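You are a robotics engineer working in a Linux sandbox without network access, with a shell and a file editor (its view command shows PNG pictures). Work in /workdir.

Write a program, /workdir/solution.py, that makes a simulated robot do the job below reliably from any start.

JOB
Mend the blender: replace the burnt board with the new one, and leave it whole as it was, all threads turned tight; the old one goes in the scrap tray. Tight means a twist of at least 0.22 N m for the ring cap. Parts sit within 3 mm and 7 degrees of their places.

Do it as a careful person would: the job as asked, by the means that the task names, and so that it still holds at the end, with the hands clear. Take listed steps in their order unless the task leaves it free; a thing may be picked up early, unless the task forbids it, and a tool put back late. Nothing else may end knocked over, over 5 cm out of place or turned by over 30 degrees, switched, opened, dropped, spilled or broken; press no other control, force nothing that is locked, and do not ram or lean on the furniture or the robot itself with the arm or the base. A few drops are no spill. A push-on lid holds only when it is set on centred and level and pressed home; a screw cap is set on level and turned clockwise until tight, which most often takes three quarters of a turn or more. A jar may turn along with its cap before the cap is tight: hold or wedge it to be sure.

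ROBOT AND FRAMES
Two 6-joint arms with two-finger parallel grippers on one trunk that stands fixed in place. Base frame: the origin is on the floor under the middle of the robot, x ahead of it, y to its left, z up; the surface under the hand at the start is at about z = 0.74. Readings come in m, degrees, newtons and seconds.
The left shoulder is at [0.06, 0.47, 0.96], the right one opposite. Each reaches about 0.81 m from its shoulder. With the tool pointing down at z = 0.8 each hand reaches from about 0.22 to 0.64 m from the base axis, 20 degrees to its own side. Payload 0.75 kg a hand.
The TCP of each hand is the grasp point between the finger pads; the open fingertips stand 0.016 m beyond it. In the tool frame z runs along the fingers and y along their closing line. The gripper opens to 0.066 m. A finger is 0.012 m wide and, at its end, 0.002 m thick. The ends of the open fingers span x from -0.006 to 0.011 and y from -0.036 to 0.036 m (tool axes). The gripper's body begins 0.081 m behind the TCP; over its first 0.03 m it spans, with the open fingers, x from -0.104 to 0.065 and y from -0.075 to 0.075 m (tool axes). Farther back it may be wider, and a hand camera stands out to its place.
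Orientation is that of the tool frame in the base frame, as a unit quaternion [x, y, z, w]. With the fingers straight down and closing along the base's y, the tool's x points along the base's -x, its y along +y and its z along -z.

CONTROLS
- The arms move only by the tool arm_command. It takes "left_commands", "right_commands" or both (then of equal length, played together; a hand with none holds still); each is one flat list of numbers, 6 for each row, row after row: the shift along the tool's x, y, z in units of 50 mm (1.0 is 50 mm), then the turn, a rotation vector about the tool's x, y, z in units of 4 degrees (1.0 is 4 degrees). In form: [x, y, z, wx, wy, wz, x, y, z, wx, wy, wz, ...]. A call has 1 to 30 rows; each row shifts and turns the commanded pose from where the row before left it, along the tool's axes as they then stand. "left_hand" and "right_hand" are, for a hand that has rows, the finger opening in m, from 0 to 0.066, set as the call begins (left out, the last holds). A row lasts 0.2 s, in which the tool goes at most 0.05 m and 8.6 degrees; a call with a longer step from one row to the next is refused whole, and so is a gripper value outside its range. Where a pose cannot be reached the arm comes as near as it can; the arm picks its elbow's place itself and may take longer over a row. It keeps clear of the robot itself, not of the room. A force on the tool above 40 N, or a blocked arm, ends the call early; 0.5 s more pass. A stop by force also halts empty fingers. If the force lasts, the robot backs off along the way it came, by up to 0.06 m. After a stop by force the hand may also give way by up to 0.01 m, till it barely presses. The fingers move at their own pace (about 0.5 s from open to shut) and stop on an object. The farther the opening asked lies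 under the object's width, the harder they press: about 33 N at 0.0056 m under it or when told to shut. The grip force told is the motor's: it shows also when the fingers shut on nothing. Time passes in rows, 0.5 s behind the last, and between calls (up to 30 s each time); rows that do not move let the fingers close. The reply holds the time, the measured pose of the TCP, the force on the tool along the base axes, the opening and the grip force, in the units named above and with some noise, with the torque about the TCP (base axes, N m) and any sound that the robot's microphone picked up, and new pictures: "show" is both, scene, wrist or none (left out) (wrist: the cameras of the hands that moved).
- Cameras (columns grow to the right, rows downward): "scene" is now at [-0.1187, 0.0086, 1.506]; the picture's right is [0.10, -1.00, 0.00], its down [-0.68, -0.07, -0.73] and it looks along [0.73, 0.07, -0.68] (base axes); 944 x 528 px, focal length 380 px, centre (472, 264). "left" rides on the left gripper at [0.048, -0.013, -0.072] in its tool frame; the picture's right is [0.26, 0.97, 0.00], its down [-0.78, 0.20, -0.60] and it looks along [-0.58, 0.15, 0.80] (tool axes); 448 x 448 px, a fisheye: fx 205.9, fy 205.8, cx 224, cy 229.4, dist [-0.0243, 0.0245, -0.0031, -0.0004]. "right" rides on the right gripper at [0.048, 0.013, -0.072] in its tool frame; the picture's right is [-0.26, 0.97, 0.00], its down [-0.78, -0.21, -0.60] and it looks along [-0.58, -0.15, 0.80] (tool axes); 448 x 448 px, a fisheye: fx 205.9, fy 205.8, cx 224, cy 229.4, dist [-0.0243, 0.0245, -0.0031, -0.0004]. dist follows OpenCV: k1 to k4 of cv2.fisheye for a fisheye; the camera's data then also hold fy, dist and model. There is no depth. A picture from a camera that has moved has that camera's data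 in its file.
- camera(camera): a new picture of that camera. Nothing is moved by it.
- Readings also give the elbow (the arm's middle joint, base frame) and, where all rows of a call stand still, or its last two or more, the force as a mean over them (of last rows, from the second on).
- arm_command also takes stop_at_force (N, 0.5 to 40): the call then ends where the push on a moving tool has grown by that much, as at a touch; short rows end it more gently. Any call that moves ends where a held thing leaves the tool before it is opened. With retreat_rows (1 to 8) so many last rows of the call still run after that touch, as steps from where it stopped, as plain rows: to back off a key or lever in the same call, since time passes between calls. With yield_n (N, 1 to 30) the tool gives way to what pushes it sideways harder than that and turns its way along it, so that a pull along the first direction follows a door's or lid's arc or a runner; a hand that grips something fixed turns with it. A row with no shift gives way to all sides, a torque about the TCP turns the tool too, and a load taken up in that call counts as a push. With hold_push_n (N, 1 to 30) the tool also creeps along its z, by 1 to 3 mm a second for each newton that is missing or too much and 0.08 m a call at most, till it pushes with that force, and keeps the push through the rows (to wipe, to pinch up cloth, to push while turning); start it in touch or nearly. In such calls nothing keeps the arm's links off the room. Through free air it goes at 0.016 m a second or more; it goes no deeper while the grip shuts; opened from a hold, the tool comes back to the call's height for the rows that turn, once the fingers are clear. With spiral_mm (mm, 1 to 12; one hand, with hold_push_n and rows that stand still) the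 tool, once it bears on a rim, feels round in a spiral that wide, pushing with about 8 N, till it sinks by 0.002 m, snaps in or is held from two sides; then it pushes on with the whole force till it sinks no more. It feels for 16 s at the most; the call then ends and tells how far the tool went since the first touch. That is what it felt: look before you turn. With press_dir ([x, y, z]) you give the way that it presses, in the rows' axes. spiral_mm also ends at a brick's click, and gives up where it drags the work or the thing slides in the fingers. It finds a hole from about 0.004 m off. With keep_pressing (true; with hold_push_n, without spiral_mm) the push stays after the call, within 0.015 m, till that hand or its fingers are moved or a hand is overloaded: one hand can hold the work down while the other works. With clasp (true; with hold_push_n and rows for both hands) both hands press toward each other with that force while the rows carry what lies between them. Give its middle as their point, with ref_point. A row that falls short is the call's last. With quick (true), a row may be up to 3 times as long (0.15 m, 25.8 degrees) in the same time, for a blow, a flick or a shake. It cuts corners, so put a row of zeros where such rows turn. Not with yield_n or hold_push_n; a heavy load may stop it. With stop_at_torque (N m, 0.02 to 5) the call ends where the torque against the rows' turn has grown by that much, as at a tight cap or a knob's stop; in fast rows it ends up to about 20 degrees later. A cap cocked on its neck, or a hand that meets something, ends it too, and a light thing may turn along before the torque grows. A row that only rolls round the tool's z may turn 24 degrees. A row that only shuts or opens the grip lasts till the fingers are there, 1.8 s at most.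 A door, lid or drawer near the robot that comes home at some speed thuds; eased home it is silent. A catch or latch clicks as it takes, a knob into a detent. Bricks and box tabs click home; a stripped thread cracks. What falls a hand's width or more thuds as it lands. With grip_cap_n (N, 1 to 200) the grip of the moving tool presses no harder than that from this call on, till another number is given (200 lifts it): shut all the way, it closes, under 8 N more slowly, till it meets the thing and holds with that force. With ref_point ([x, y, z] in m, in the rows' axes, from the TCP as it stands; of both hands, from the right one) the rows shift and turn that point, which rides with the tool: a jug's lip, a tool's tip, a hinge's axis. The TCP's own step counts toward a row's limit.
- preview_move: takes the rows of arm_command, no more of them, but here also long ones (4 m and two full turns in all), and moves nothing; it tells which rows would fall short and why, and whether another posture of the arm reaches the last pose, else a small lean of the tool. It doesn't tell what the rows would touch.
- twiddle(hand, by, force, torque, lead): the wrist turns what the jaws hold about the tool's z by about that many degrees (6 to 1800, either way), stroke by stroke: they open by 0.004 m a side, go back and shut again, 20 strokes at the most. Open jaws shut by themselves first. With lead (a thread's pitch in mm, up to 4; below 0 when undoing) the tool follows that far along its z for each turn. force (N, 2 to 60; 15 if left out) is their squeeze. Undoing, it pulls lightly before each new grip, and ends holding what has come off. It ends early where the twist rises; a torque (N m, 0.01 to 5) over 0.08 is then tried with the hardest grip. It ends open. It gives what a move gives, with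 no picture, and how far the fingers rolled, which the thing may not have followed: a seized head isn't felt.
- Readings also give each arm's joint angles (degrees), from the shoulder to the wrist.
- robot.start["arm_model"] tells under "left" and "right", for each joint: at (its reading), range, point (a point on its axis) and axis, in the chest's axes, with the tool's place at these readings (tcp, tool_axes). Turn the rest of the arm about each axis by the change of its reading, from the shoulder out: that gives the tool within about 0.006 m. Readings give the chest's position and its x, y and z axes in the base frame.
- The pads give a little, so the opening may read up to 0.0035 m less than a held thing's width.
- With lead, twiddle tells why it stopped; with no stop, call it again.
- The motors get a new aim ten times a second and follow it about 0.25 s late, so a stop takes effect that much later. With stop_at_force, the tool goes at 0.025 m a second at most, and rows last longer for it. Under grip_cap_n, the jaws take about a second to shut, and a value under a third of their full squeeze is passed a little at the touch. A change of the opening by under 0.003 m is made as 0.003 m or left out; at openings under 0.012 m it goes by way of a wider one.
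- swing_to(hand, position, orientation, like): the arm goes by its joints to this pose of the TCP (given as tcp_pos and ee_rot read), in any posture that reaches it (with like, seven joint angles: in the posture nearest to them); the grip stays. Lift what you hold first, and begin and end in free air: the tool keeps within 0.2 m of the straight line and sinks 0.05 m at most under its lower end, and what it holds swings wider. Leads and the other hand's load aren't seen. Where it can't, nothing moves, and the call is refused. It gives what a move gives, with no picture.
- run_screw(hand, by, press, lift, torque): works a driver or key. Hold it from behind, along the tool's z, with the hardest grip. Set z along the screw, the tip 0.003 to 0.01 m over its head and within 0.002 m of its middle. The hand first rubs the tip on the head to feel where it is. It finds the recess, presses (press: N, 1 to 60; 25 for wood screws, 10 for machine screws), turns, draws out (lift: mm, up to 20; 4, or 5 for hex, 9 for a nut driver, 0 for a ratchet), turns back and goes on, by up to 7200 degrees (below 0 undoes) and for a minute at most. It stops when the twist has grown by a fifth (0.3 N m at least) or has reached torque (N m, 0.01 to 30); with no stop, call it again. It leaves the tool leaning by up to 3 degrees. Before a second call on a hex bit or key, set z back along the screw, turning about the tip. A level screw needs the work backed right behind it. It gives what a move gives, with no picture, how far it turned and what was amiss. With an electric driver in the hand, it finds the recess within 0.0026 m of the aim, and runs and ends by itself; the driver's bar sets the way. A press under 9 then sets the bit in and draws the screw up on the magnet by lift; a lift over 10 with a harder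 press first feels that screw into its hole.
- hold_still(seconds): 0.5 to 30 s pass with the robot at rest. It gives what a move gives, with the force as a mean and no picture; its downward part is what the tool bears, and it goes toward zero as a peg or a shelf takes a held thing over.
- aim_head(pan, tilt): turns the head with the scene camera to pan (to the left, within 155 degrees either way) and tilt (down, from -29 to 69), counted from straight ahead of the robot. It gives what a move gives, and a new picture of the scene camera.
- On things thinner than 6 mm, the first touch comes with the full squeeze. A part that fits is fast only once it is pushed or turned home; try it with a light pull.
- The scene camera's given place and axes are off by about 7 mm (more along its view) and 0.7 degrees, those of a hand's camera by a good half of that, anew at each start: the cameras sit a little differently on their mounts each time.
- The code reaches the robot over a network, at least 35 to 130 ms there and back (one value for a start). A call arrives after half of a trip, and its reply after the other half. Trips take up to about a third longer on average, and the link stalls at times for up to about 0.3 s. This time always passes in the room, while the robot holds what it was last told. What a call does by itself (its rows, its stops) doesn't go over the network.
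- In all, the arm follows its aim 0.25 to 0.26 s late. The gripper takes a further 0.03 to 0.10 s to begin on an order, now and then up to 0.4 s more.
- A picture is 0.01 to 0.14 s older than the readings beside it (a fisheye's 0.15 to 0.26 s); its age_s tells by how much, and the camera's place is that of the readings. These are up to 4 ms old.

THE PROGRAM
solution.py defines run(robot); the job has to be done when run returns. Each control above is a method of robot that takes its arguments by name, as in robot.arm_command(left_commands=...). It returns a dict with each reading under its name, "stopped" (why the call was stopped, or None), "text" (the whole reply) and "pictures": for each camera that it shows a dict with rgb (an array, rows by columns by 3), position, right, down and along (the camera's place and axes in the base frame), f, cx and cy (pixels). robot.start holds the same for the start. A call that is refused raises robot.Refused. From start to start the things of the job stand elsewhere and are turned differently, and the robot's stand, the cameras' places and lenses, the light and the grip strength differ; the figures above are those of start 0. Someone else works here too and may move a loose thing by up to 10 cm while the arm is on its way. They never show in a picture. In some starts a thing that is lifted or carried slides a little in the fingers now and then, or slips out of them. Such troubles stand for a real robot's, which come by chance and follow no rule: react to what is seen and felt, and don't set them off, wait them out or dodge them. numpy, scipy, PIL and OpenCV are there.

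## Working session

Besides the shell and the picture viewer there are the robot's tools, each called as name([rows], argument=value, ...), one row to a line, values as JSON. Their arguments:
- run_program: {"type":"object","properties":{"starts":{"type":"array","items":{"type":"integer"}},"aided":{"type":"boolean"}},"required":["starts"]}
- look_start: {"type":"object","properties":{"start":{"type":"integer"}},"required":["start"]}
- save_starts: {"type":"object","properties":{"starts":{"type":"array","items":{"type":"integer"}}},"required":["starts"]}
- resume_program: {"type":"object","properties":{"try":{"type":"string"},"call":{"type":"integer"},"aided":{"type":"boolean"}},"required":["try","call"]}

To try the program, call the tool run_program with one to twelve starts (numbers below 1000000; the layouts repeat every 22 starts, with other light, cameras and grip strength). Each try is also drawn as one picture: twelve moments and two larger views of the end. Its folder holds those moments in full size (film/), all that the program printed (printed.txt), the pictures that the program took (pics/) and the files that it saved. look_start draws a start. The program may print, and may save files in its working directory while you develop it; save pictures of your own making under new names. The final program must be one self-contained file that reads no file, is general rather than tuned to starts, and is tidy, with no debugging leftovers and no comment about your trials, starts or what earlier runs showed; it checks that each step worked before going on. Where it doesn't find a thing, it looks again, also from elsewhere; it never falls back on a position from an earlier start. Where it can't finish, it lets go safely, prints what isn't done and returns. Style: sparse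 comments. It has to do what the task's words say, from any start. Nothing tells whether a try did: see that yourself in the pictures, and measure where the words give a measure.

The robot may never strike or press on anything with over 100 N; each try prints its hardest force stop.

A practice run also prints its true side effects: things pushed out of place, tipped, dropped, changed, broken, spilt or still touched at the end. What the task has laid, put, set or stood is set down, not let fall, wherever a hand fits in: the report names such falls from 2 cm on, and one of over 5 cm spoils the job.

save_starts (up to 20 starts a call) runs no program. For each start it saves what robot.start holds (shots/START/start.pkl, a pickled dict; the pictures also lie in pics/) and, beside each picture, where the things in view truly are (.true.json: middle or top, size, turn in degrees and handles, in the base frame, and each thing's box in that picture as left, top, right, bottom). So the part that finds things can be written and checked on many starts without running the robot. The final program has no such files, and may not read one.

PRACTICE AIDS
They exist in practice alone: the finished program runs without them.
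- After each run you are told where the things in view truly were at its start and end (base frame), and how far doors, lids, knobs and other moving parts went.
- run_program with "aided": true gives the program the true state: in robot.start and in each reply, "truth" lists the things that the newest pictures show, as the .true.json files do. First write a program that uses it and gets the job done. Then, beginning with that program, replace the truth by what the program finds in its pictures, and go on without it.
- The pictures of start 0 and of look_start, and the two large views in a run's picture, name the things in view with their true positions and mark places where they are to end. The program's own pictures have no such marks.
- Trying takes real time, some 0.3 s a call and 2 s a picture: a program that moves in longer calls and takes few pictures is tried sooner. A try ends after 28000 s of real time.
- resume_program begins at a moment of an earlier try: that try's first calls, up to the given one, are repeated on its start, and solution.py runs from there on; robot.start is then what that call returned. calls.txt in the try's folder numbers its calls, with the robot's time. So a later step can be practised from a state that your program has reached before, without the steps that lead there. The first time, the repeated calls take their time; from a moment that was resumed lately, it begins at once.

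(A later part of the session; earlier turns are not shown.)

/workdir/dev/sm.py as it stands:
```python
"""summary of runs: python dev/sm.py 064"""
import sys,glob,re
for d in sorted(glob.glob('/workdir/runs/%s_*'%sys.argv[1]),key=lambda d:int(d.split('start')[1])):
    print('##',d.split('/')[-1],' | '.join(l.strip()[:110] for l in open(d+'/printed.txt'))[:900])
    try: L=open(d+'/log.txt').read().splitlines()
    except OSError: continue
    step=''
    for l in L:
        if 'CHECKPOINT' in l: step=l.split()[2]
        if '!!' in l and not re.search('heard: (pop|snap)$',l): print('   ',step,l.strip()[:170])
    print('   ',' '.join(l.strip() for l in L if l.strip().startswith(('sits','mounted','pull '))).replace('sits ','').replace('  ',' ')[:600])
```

run_program(starts=[4,19,11,44,45,46,47,49,51,53,56,61], aided=true)

```text
start 4: the program ran to its end; ended at 2133 s after 1105 calls; force stops 0; side effects: none; picture: runs/074_start4/film.png
truly, at the start (base frame, m): new board middle [0.637, 0.351, 0.75], turned -114.0 degrees; handle shell middle [0.52, 0.17, 0.903], turned -90.0 degrees; ring cap middle [0.52, 0.17, 0.947], turned -90.0 degrees; top knob middle [0.52, 0.17, 0.96], turned -90.0 degrees; scrap tray top [0.56, -0.13, 0.744], turned -90.0 degrees; blender body middle [0.52, 0.17, 0.854], turned -90.0 degrees
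truly, at the end (base frame, m): handle shell middle [0.52, 0.17, 0.903], turned -95.0 degrees; ring cap middle [0.52, 0.17, 0.947], turned 53.0 degrees; top knob middle [0.52, 0.17, 0.96], turned -90.0 degrees; burnt board middle [0.557, -0.138, 0.749], turned -115.0 degrees; scrap tray top [0.56, -0.13, 0.744], turned -90.0 degrees
scrap_burnt: the burnt board is not where it was
DONE 2132.5 1105 111

start 19: the program ran to its end; ended at 1866 s after 982 calls; force stops 0; side effects: none; picture: runs/074_start19/film.png
truly, at the start (base frame, m): new board middle [0.471, 0.189, 0.744], turned 127.0 degrees; handle shell middle [0.47, 0.07, 0.903], turned -90.0 degrees; ring cap middle [0.47, 0.07, 0.947], turned -90.0 degrees; top knob middle [0.47, 0.07, 0.96], turned -90.0 degrees; scrap tray top [0.51, -0.23, 0.744], turned -90.0 degrees; blender body middle [0.47, 0.07, 0.854], turned -90.0 degrees; board block middle [0.53, 0.27, 0.748], turned -90.0 degrees
truly, at the end (base frame, m): handle shell middle [0.47, 0.07, 0.903], turned -94.0 degrees; ring cap middle [0.47, 0.07, 0.947], turned 39.0 degrees; top knob middle [0.47, 0.07, 0.96], turned -90.0 degrees; burnt board middle [0.513, -0.229, 0.749], turned 119.0 degrees; scrap tray top [0.511, -0.231, 0.744], turned -90.0 degrees
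DONE 1865.9 982 96

start 11: the program ran to its end; ended at 2808 s after 1425 calls; force stops 0; side effects: none; picture: runs/074_start11/film.png
truly, at the start (base frame, m): new board middle [0.39, 0.204, 0.744], turned 148.0 degrees; handle shell middle [0.47, 0.17, 0.903], turned -90.0 degrees; ring cap middle [0.47, 0.17, 0.947], turned -90.0 degrees; top knob middle [0.47, 0.17, 0.96], turned -90.0 degrees; scrap tray top [0.51, -0.13, 0.744], turned -90.0 degrees; blender body middle [0.47, 0.17, 0.854], turned -90.0 degrees; board block middle [0.53, 0.37, 0.748], turned -90.0 degrees; scrap tray middle [0.51, -0.13, 0.757], turned -90.0 degrees
truly, at the end (base frame, m): handle shell middle [0.47, 0.17, 0.903], turned -90.0 degrees; ring cap middle [0.47, 0.17, 0.947], turned 28.0 degrees; top knob middle [0.47, 0.17, 0.96], turned -95.0 degrees; burnt board middle [0.513, -0.125, 0.749], turned -141.0 degrees; scrap tray top [0.51, -0.13, 0.744], turned -90.0 degrees; board block middle [0.53, 0.37, 0.748], turned -91.0 degrees
remove_knob: the knob is not where it was
DONE 2808.2 1425 144

start 44: the program ran to its end; ended at 2049 s after 1046 calls; force stops 0; side effects: none; picture: runs/074_start44/film.png
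truly, at the start (base frame, m): new board middle [0.519, -0.025, 0.744], turned 36.0 degrees; handle shell middle [0.42, 0.07, 0.903], turned -90.0 degrees; ring cap middle [0.42, 0.07, 0.947], turned -90.0 degrees; top knob middle [0.42, 0.07, 0.96], turned -90.0 degrees; scrap tray top [0.46, -0.23, 0.744], turned -90.0 degrees; blender body middle [0.42, 0.07, 0.854], turned -90.0 degrees; board block middle [0.48, 0.27, 0.748], turned -90.0 degrees; scrap tray middle [0.46, -0.23, 0.757], turned -90.0 degrees
truly, at the end (base frame, m): handle shell middle [0.42, 0.07, 0.903], turned -89.0 degrees; ring cap middle [0.42, 0.07, 0.947], turned 58.0 degrees; top knob middle [0.42, 0.07, 0.96], turned -86.0 degrees; burnt board middle [0.462, -0.229, 0.749], turned 121.0 degrees; scrap tray top [0.46, -0.23, 0.744], turned -90.0 degrees
DONE 2048.5 1046 105

start 45: the program ran to its end; ended at 3322 s after 1536 calls; force stops 0; side effects: none; picture: runs/074_start45/film.png
truly, at the start (base frame, m): new board middle [0.456, -0.014, 0.744], turned -156.0 degrees; handle shell middle [0.47, 0.12, 0.903], turned -90.0 degrees; ring cap middle [0.47, 0.12, 0.947], turned -90.0 degrees; top knob middle [0.47, 0.12, 0.96], turned -90.0 degrees; scrap tray top [0.51, -0.18, 0.744], turned -90.0 degrees; blender body middle [0.47, 0.12, 0.854], turned -90.0 degrees; board block middle [0.53, 0.32, 0.748], turned -90.0 degrees; scrap tray middle [0.51, -0.18, 0.757], turned -90.0 degrees
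truly, at the end (base frame, m): handle shell middle [0.47, 0.12, 0.903], turned -87.0 degrees; ring cap middle [0.407, 0.551, 0.746], turned 133.0 degrees; top knob middle [0.496, 0.52, 0.746], turned -43.0 degrees; burnt board middle [0.511, -0.18, 0.749], turned 124.0 degrees; scrap tray top [0.51, -0.18, 0.744], turned -90.0 degrees; scrap tray middle [0.51, -0.18, 0.757], turned -90.0 degrees; leaflet middle [0.77, -0.001, 0.873], turned -76.0 degrees; blender body middle [0.47, 0.12, 0.854], turned -88.0 degrees; board block middle [0.53, 0.32, 0.748], turned -92.0 degrees
fit_shell: the shell is not to be found
fit_shell: the shell is not to be found
fit_shell: the shell is not to be found
fit_shell: the shell is not to be found
fit_shell: the shell is not to be found
FAILED in fit_shell Trouble('given up')

start 46: the program ran to its end; ended at 1992 s after 1037 calls; force stops 0; side effects: none; picture: runs/074_start46/film.png
truly, at the start (base frame, m): new board middle [0.625, 0.343, 0.744], turned 22.0 degrees; handle shell middle [0.47, 0.17, 0.903], turned -90.0 degrees; ring cap middle [0.47, 0.17, 0.947], turned -90.0 degrees; top knob middle [0.47, 0.17, 0.96], turned -90.0 degrees; scrap tray top [0.51, -0.13, 0.744], turned -90.0 degrees; blender body middle [0.47, 0.17, 0.854], turned -90.0 degrees; board block middle [0.53, 0.37, 0.748], turned -90.0 degrees
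truly, at the end (base frame, m): handle shell middle [0.47, 0.17, 0.903], turned -89.0 degrees; ring cap middle [0.47, 0.17, 0.947], turned 74.0 degrees; top knob middle [0.47, 0.17, 0.96], turned -90.0 degrees; burnt board middle [0.514, -0.125, 0.749], turned -173.0 degrees; scrap tray top [0.51, -0.129, 0.744], turned -90.0 degrees; board block middle [0.529, 0.37, 0.748], turned -91.0 degrees
DONE 1992.3 1037 104

start 47: the program ran to its end; ended at 2080 s after 1085 calls; force stops 0; side effects: none; picture: runs/074_start47/film.png
truly, at the start (base frame, m): new board middle [0.637, 0.375, 0.744], turned 8.0 degrees; handle shell middle [0.52, 0.17, 0.903], turned -90.0 degrees; ring cap middle [0.52, 0.17, 0.947], turned -90.0 degrees; top knob middle [0.52, 0.17, 0.96], turned -90.0 degrees; scrap tray top [0.56, -0.13, 0.744], turned -90.0 degrees; blender body middle [0.52, 0.17, 0.854], turned -90.0 degrees; scrap tray middle [0.56, -0.13, 0.757], turned -90.0 degrees
truly, at the end (base frame, m): handle shell middle [0.52, 0.17, 0.903], turned -92.0 degrees; ring cap middle [0.52, 0.17, 0.947], turned 9.0 degrees; top knob middle [0.52, 0.17, 0.96], turned -100.0 degrees; burnt board middle [0.561, -0.129, 0.749], turned -116.0 degrees; scrap tray top [0.56, -0.13, 0.744], turned -90.0 degrees; board block middle [0.577, 0.371, 0.748], turned -90.0 degrees
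fit_knob: the knob is not where it was
DONE 2079.6 1085 106

start 49: the program ran to its end; ended at 1950 s after 1013 calls; force stops 0; side effects: none; picture: runs/074_start49/film.png
truly, at the start (base frame, m): new board middle [0.654, 0.311, 0.744], turned 85.0 degrees; handle shell middle [0.47, 0.12, 0.903], turned -90.0 degrees; ring cap middle [0.47, 0.12, 0.947], turned -90.0 degrees; top knob middle [0.47, 0.12, 0.96], turned -90.0 degrees; scrap tray top [0.51, -0.18, 0.744], turned -90.0 degrees; blender body middle [0.47, 0.12, 0.854], turned -90.0 degrees; scrap tray middle [0.51, -0.18, 0.757], turned -90.0 degrees; board block middle [0.53, 0.32, 0.748], turned -90.0 degrees
truly, at the end (base frame, m): handle shell middle [0.47, 0.121, 0.903], turned -92.0 degrees; ring cap middle [0.47, 0.12, 0.947], turned 66.0 degrees; top knob middle [0.47, 0.12, 0.96], turned -90.0 degrees; burnt board middle [0.513, -0.179, 0.749], turned 124.0 degrees; scrap tray top [0.51, -0.18, 0.744], turned -90.0 degrees; board block middle [0.528, 0.32, 0.748], turned -91.0 degrees
DONE 1950.1 1013 101

start 51: the program ran to its end; ended at 1925 s after 985 calls; force stops 0; side effects: none; picture: runs/074_start51/film.png
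truly, at the start (base frame, m): new board middle [0.534, 0.157, 0.744], turned -180.0 degrees; handle shell middle [0.42, 0.12, 0.903], turned -90.0 degrees; ring cap middle [0.42, 0.12, 0.947], turned -90.0 degrees; top knob middle [0.42, 0.12, 0.96], turned -90.0 degrees; scrap tray top [0.46, -0.18, 0.744], turned -90.0 degrees; blender body middle [0.42, 0.12, 0.854], turned -90.0 degrees; board block middle [0.48, 0.32, 0.748], turned -90.0 degrees; scrap tray middle [0.46, -0.18, 0.757], turned -90.0 degrees
truly, at the end (base frame, m): handle shell middle [0.42, 0.12, 0.903], turned -90.0 degrees; ring cap middle [0.42, 0.12, 0.947], turned 56.0 degrees; top knob middle [0.42, 0.12, 0.96], turned -90.0 degrees; burnt board middle [0.463, -0.178, 0.749], turned 126.0 degrees; scrap tray top [0.46, -0.18, 0.744], turned -90.0 degrees; board block middle [0.481, 0.32, 0.748], turned -91.0 degrees
DONE 1925.0 985 97

start 53: the program ran to its end; ended at 2045 s after 1059 calls; force stops 0; side effects: none; picture: runs/074_start53/film.png
truly, at the start (base frame, m): new board middle [0.51, 0.174, 0.744], turned -121.0 degrees; handle shell middle [0.47, 0.07, 0.903], turned -90.0 degrees; ring cap middle [0.47, 0.07, 0.947], turned -90.0 degrees; top knob middle [0.47, 0.07, 0.96], turned -90.0 degrees; scrap tray top [0.51, -0.23, 0.744], turned -90.0 degrees; blender body middle [0.47, 0.07, 0.854], turned -90.0 degrees; scrap tray middle [0.51, -0.23, 0.757], turned -90.0 degrees
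truly, at the end (base frame, m): handle shell middle [0.47, 0.07, 0.903], turned -95.0 degrees; ring cap middle [0.47, 0.07, 0.947], turned 31.0 degrees; top knob middle [0.47, 0.07, 0.96], turned -90.0 degrees; burnt board middle [0.513, -0.229, 0.749], turned 119.0 degrees; scrap tray top [0.51, -0.23, 0.744], turned -90.0 degrees
DONE 2044.7 1059 104

start 56: the program ran to its end; ended at 2010 s after 1012 calls; force stops 0; side effects: none; picture: runs/074_start56/film.png
truly, at the start (base frame, m): new board middle [0.395, 0.411, 0.744], turned 113.0 degrees; handle shell middle [0.42, 0.22, 0.903], turned -90.0 degrees; ring cap middle [0.42, 0.22, 0.947], turned -90.0 degrees; top knob middle [0.42, 0.22, 0.96], turned -90.0 degrees; scrap tray top [0.46, -0.08, 0.744], turned -90.0 degrees; blender body middle [0.42, 0.22, 0.854], turned -90.0 degrees
truly, at the end (base frame, m): handle shell middle [0.42, 0.22, 0.903], turned -91.0 degrees; ring cap middle [0.42, 0.22, 0.947], turned -2.0 degrees; top knob middle [0.42, 0.22, 0.96], turned -92.0 degrees; burnt board middle [0.468, -0.08, 0.749], turned -92.0 degrees; scrap tray top [0.46, -0.08, 0.744], turned -90.0 degrees; board block middle [0.481, 0.42, 0.748], turned -91.0 degrees; blender body middle [0.42, 0.22, 0.854], turned -90.0 degrees
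DONE 2010.1 1012 101

start 61: the program ran to its end; ended at 2358 s after 1183 calls; force stops 0; side effects: none; picture: runs/074_start61/film.png
truly, at the start (base frame, m): new board middle [0.364, -0.015, 0.744], turned 169.0 degrees; handle shell middle [0.37, 0.12, 0.903], turned -90.0 degrees; ring cap middle [0.37, 0.12, 0.947], turned -90.0 degrees; top knob middle [0.37, 0.12, 0.96], turned -90.0 degrees; scrap tray top [0.41, -0.18, 0.744], turned -90.0 degrees; blender body middle [0.37, 0.12, 0.854], turned -90.0 degrees; board block middle [0.43, 0.32, 0.748], turned -90.0 degrees; scrap tray middle [0.41, -0.18, 0.757], turned -90.0 degrees
truly, at the end (base frame, m): handle shell middle [0.371, 0.12, 0.903], turned -91.0 degrees; ring cap middle [0.37, 0.12, 0.947], turned 58.0 degrees; top knob middle [0.37, 0.12, 0.96], turned -88.0 degrees; burnt board middle [0.412, -0.183, 0.749], turned 175.0 degrees; scrap tray top [0.411, -0.18, 0.744], turned -90.0 degrees; board block middle [0.431, 0.32, 0.748], turned -91.0 degrees
remove_burnt: the open body is not where it was
DONE 2358.4 1183 134
```

```bash
cd /workdir && python dev/sm.py 074 && wc -l src/*
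```

```text
## 074_start4 scrap_burnt: the burnt board is not where it was | DONE 2132.5 1105 111
    pull 86.87500000000001 9.433984375000003 mounted 54.706055 107.00391 shell (-32.9 317.5 -127.1) shell (0.2 0.1 -0.5) ring cap (-0.2 -0.3 0.2) knob (-0.1 -0.1 -0.1)
## 074_start11 remove_knob: the knob is not where it was | DONE 2808.2 1425 144
    pull 91.07011718750002 3.1468749999999983 mounted 77.40137 139.72656 shell (-12.3 308.6 -127.5) shell (0.1 0.1 -0.2) ring cap (0.4 -0.1 -0.4) knob (-0.3 -0.1 -0.1)
## 074_start19 DONE 1865.9 982 96
    pull 65.68242187499999 11.020703125000017 mounted 120.506836 171.43115 shell (-11.9 298.7 -127.6) shell (-0.5 0.4 -0.0) ring cap (0.1 0.1 0.4) knob (-0.4 -0.2 0.1)
## 074_start44 DONE 2048.5 1046 105
    pull 57.78398437499998 -1.4289062499999992 mounted 84.134766 150.99219 shell (98.1 361.9 -125.5) shell (0.5 -0.4 -0.5) ring cap (-0.2 0.6 -0.0) knob (-0.5 -0.1 0.3)
## 074_start45 fit_shell: the shell is not to be found | fit_shell: the shell is not to be found | fit_shell: the shell is not to be found | fit_shell: the shell is not to be found | fit_shell: the shell is not to be found | FAILED in fit_shell Trouble('given up')
    pull 96.10781250000001 17.228125000000002 mounted 91.03516 144.18945 shell (-4.5 308.6 -126.7) shell (-0.2 -0.2 -1.2) shell (-0.4 -0.4 -0.9)
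## 074_start46 DONE 1992.3 1037 104
    pull 92.5 21.363671875000005 mounted 77.125 137.375 shell (-73.6 438.0 -126.1) shell (0.2 -0.4 -0.2) ring cap (-0.2 0.4 0.8) knob (-0.1 -0.1 -0.1)
## 074_start47 fit_knob: the knob is not where it was | DONE 2079.6 1085 106
    pull 56.19375 4.8697265624999995 mounted 103.54883 185.17969 shell (-29.9 313.7 -126.7) shell (0.2 -0.3 0.6) ring cap (-0.5 0.1 0.0) knob (-0.4 -0.1 -0.4)
## 074_start49 DONE 1950.1 1013 101
    pull 67.3791015625 -2.524609374999999 mounted 92.831055 168.39258 shell (-17.9 308.9 -125.9) shell (0.4 -0.6 0.4) ring cap (-0.1 0.8 -0.5) knob (-0.7 0.1 0.1)
## 074_start51 DONE 1925.0 985 97
    pull 89.33632812500001 12.159374999999999 mounted 88.0332 161.00293 shell (-75.9 433.8 -126.1) shell (-1.4 0.2 0.0) ring cap (1.4 -0.6 0.5) knob (-0.6 -0.4 -0.6)
## 074_start53 DONE 2044.7 1059 104
    pull 69.38125000000001 18.1796875 mounted 134.69727 186.54102 shell (-65.9 419.1 -126.3) shell (-0.5 -0.1 -0.2) ring cap (0.5 0.1 -0.5) knob (-0.5 -0.3 0.3)
## 074_start56 DONE 2010.1 1012 101
    pull 79.71757812499999 4.290625000000002 mounted 62.320312 123.85742 shell (-100.3 459.2 -125.0) shell (1.0 -0.7 -0.0) ring cap (-0.7 0.6 -0.0) knob (-0.4 -0.2 -0.3)
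## 074_start61 remove_burnt: the open body is not where it was | DONE 2358.4 1183 134
    pull 95.03125 34.075 mounted 89.54639 164.79834 shell (-81.1 420.6 -127.9) shell (-0.5 1.0 -0.1) ring cap (1.2 -0.1 0.8) knob (-0.7 -0.3 0.1)
   90 src/10_geom.py
  316 src/20_arm.py
  168 src/30_sight.py
  190 src/35_things.py
   87 src/40_calib.py
  252 src/50_bench.py
  594 src/60_job.py
 1697 total
```

```bash
cd /workdir && cat src/35_things.py
```

```text
# Outlines of the things. Boards have x toward the contacts and z out of the bare back; the others count from their top.
CONTACTS = np.vstack([oblong(0.008, 0.003, 0.0008, GOLD, 0.003, (0.0212, y), 0.001) for y in 0.0044 * np.arange(-2.5, 3)])
CONTACT_ROW = oblong(0.008, 0.025, 0.0008, GOLD, 0.0016, (0.0212, 0), 0.001)
NEW_EDGES, BURNT_EDGES = [oblong(0.052, 0.03, 0.0008, colour, 0.004) for colour in (GREEN, -LIGHT)]
BLOCK_EDGES = oblong(0.044, 0.07, 0, LIGHT + PALE, 0.005, corner=0.004)
BLOCK = np.vstack([BLOCK_EDGES, oblong(0.002, 0.0306, 0, -LIGHT, 0.002, corner=0.0007)])
TRAY = oblong(0.128, 0.169, 0, RED, 0.008, corner=0.005)
NEST = np.vstack([oblong(0.067, 0.075, 0, BLUE, 0.006, corner=0.004), oblong(0.067, 0.107, -0.0195, PALE + LIGHT / 2, 0.006)])
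KNOB = np.vstack([circle(0.01545, 0, -LIGHT, 32), circle(0.018, 0, PALE + LIGHT / 2, 24)])
RING = np.vstack([circle(0.0257, 0, PALE + LIGHT / 3, 48), circle(0.0046, 0, -LIGHT, 8)])
SHELL = np.vstack([circle(0.02505, 0, PALE + LIGHT / 3, 40), circle(0.0221, 0, -LIGHT, 32)])
BODY_RIM = circle(0.0284, -0.007, PALE + LIGHT / 2, 40)
FITTINGS = [([-0.006, 0, 0.0056], (0.0065, 0.0348, 0.0113), -LIGHT), ([0.0105, 0, 0.0056], (0.008, 0.0175, 0.0113), GOLD)]
BODY = np.vstack([BODY_RIM] + [oblong(x, y, z / 2, colour, 0.003, centre[:2], 0.001) for centre, (x, y, z), colour in FITTINGS])
SEAM = circle(0.0285, 0.1005, -LIGHT, 60)[20:41]
# Heights of the tops of the things where they belong.
BLOCK_TOP, TRAY_TOP, NEST_TOP, BODY_TOP, SHELL_TOP, RING_TOP, KNOB_TOP = 0.757, 0.775, 0.7655, 0.873, 0.941, 0.953, 0.967
WHOLE = np.vstack([NEST, placed(KNOB, EZ * (KNOB_TOP - NEST_TOP), np.eye(3)),
                   placed(RING[:48:2], EZ * (RING_TOP - NEST_TOP), np.eye(3))])
UPRIGHT, OVERTURNED = np.array([-EZ, EY, EX]).T, np.diag([1.0, -1.0, -1.0])


def open_body(eye):
    corners = lattice(*[(-0.5, 0.5)] * 3)
    return np.vstack([BODY_RIM] + [silhouette(centre + corners * size, colour, eye) for centre, size, colour in FITTINGS])


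def box(x, y, z):
    return lattice(*[np.linspace(a, b, int((b - a) / 0.009) + 2) for a, b in ((-x / 2, x / 2), (-y / 2, y / 2), z)])


def drum(radius, z):
    return np.vstack([circle(radius, h, LIGHT, 14)[:, :3] for h in np.linspace(*z, int((z[1] - z[0]) / 0.012) + 2)])


def hand(p, R, grasp):
    """The tool pose for a thing's pose and a grasp: the pads' middle and the tool's axes, in the thing's axes."""
    return p + R @ (grasp[0] - grasp[1] @ PAD), R @ grasp[1]


class Thing:
    """A thing's outlines from near and far, its bulk, its height when it lies on the table, and where it is."""

    def __init__(self, name, outline, solid, rest, period=0, rough=None):
        self.name, self.outline, self.solid, self.rest, self.period = name, outline, solid, rest, period
        self.rough = outline if rough is None else rough
        self.yaws = np.arange(-period / 2, period / 2, 6) if period else [0]
        self.looks = [(self.rough, rest, self.yaws)]
        self.p, self.R, self.seated, self.seen_by = None, np.eye(3), False, None
        self.arm, self.grasp, self.width = None, None, 0

    def gripped(self):
        return self.arm.read("grip_width") > self.width - 0.004

    def points(self):
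        return np.c_[self.solid @ self.R.T + self.p, np.full(len(self.solid), 0.003)]

    def fit(self, shots, starts, spread, least=0.45, **options):
        """Takes the pose that fits the pictures best; tells whether it fits well enough."""
        spread = np.multiply(spread, [1, 1, 1, 1, 1, self.period > 0])
        support, p, R = max((refine(self.outline, shots, *start, spread, **options) for start in starts), key=lambda fit: fit[0])
        if support > least:
            self.p, self.R = p, R
        return support > least

    def measure(self, shots):
        _, p, R = search(self.rough, shots, self.p, 0.02, self.yaws, 0.001)[0]
        return self.fit(shots, [(p, R if self.period else self.R)], [0.003, 0.003, 0.004, 0.5, 0.5, 5])

    def measure_held(self, shot):
        starts = [(self.p + self.R @ [x, 0, z], self.R) for x, z in ((0, 0), (0.004, 0), (-0.004, 0), (0, -0.004))]
        return self.fit([shot], starts, [0.003, 0.001, 0.002, 0.3, 0.7, 0], reaches=(5, 3, 2, 2))

    def follow(self):
        """Takes the pose from the hand that holds it."""
        p, R = self.arm.pose()
        self.R = R @ self.grasp[1].T
        self.p = p + R @ PAD - self.R @ self.grasp[0]

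    def attach(self, arm):
        p, R = arm.pose()
        self.arm, self.grasp = arm, ((p + R @ PAD - self.p) @ self.R, self.R.T @ R)

    def centre(self):
        """The fingers have pushed it to their middle."""
        closing = self.grasp[1][:, 1]
        self.grasp = self.grasp[0] - closing * (closing @ self.grasp[0]), self.grasp[1]

    def in_tool(self, points):
        return (points - self.grasp[0]) @ self.grasp[1] + PAD


class Part(Thing):
    """A round part of the blender. A fall may leave it on its side or upside down."""

    def __init__(self, name, face, colour, top, foot, height, depth, chrome=False):
        super().__init__(name, face, drum((top + foot) / 2, (-height, 0)), TABLE + height)
        self.diameter, self.height, self.depth = top + foot, height, depth
        rims = np.vstack([circle(top, 0, colour, 24), circle(foot, -height, colour, 24)])[:, :3]
        # Chrome mirrors the table except where it faces up.
        rims = rims[rims[:, 0] < -0.68 * top] if chrome else rims
        self.outlines = face, partial(silhouette, rims, colour), circle(foot, height, colour, 32)
        self.looks += [(oblong(height, np.ptp(rims[:, 1]), 0, colour, 0.004), TABLE + foot - rims[:, 0].mean(), range(0, 180, 6)),
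                       (circle(foot, 0, colour, 32), self.rest, [0])]

    def resting(self, spot, R):
        """Its pose on the table with its middle over a spot."""
        return at_height(spot + R[:, 2] * self.height / 2, TABLE - (self.solid @ R[2]).min()), R

    def middle(self):
        return self.p - self.R[:, 2] * self.height / 2

    def measure(self, shots):
        """Tries it upright, on its side and upside down, beginning with the way it was left."""
        self.outline = self.outlines[0]
        if self.p[2] > BODY_TOP:
            return super().measure(shots)
        attitudes = zip((0, 90, 180), self.outlines, self.looks)
        for tipped, self.outline, (rough, z, yaws) in sorted(attitudes, key=lambda way: way[0] != attitude(self.R[:, 2])):
            _, spot, R = search(rough, shots, at_height(self.middle(), z), 0.02, yaws, 0.001)[0]
            ways, tilts, least = [level(self.R) @ about(EY, tipped)], (0.5, 0.5), 0.6
            if tipped == 90:
                ways, tilts, least = [R @ about(EZ, yaw) @ about(EY, 90) for yaw in (0, 180)], (5, 1.5), 0.5
                ways = [way for way in ways if way[:, 2] @ self.R[:, 2] > -0.5]
            if self.fit(shots, [self.resting(spot, way) for way in ways], [0.003, 0.003, 0.004, *tilts, 0], least):
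                if tipped:
                    self.p = self.resting(self.middle(), self.R)[0]
                return True
        return False

    def span(self, grasp):
        return self.diameter

    def grasps(self, R, leans=(0, 15, -15, 28, -28, 40, -40), rolls=(0, 180)):
        """Grasps across it as it lies; one that leans by over 45 degrees serves to turn it a quarter toward upright."""
        tipped = attitude(R[:, 2])
        for lean, azimuth, roll in product(leans, [bearing(-R[2])] if tipped == 90 else range(0, 360, 30), rolls):
            depth = np.interp(tipped - lean, (45, 125), (self.depth, self.height - self.depth))
            yield -EZ * depth, leaning(azimuth, tipped - lean, roll)

    def lying(self, spot, yaw, grasp):
        """Its pose on the table, that way up in which the fingers point down most steeply."""
        toward = grasp[1][:, 2]
        return self.resting(spot, about(EZ, yaw) @ about(EY, attitude(-toward)) @ about(EZ, -bearing(toward)))


class Board(Thing):
    """A circuit board, which may lie on either face and turn in the fingers."""

    def __init__(self, name, edges):
        super().__init__(name, np.vstack([edges, CONTACTS]), box(0.052, 0.03, (-0.009, 0.001)), TABLE + 0.005, 360,
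                         np.vstack([edges, CONTACT_ROW]))

    def measure(self, shots):
        places = [search(self.rough, shots, at_height(self.p, TABLE + z), 0.02, self.yaws, 0.001)[0] for z in (0.001, 0.007, 0.014)]
        starts = [(p, R @ about(EZ, yaw) @ about(EY, pitch)) for (_, p, R), yaw, pitch in product(places, (0, 180), (0, 11, -11))]
        if not self.fit(shots, starts, [0.003, 0.003, 0.004, 8, 8, 5]):
            return False
        face = lattice(np.linspace(-0.022, 0.012, 18), np.linspace(-0.011, 0.011, 12), [0]).reshape(18, 12, 3) @ self.R.T + self.p
        if abs(np.diff(np.log([shot.sample(shot.project(face)) @ LIGHT + 5 for shot in shots]))).mean() > 0.07:
            self.R = self.R @ OVERTURNED
        return True

    def measure_held(self, shot):
        turned = [turn(self.R @ self.grasp[1][:, 1] * np.radians(angle)) for angle in (0, 10, -10)]
        pads = self.p + self.R @ self.grasp[0]
        starts = [(pads + T @ (self.p - pads), T @ self.R) for T in turned]
        free = np.where(abs(self.grasp[1][:, 1]) > 0.7, 0.0008, 0.012)
        return self.fit([shot], starts, [*free, 15, 20, 4], reaches=(5, 3, 2, 2, 1.5, 1.5))

    def span(self, grasp):
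        return 0.052 if abs(grasp[1][0, 1]) > 0.7 else 0.03

    def grasps(self, R, leans=(0, 15, 25, 35, 43), rolls=(0, 180), yaws=(0, 180, 90, 270)):
        """Grasps as it lies, by its edges and then by its ends; if it lies flat the fingertips touch the table."""
        for yaw, lean, roll in sorted(product(yaws, leans, rolls), key=lambda way: way[0] % 180 * 100 + leans.index(way[1])):
            axes, by_ends = leaning(yaw, lean, roll), yaw % 180 != 0
            sink = -((FINGER - PAD) @ axes[2]).min()
            if R[2, 2] > 0:
                yield np.array([0 if by_ends else -0.011, 0, sink - (0.004 if by_ends else 0.0055)]), axes
            else:
                yield np.array([0 if by_ends else -0.016, 0, 0.0015 - sink]), OVERTURNED @ axes

    def lying(self, spot, yaw, grasp):
        """Its pose on the table, with the hand above it; on its parts it lies a little aslant."""
        if grasp[1][2, 2] < 0:
            return at_height(spot, TABLE + 0.0072), about(EZ, yaw) @ about(EY, 4)
        return at_height(spot, TABLE + 0.0008), about(EZ, yaw) @ OVERTURNED
```

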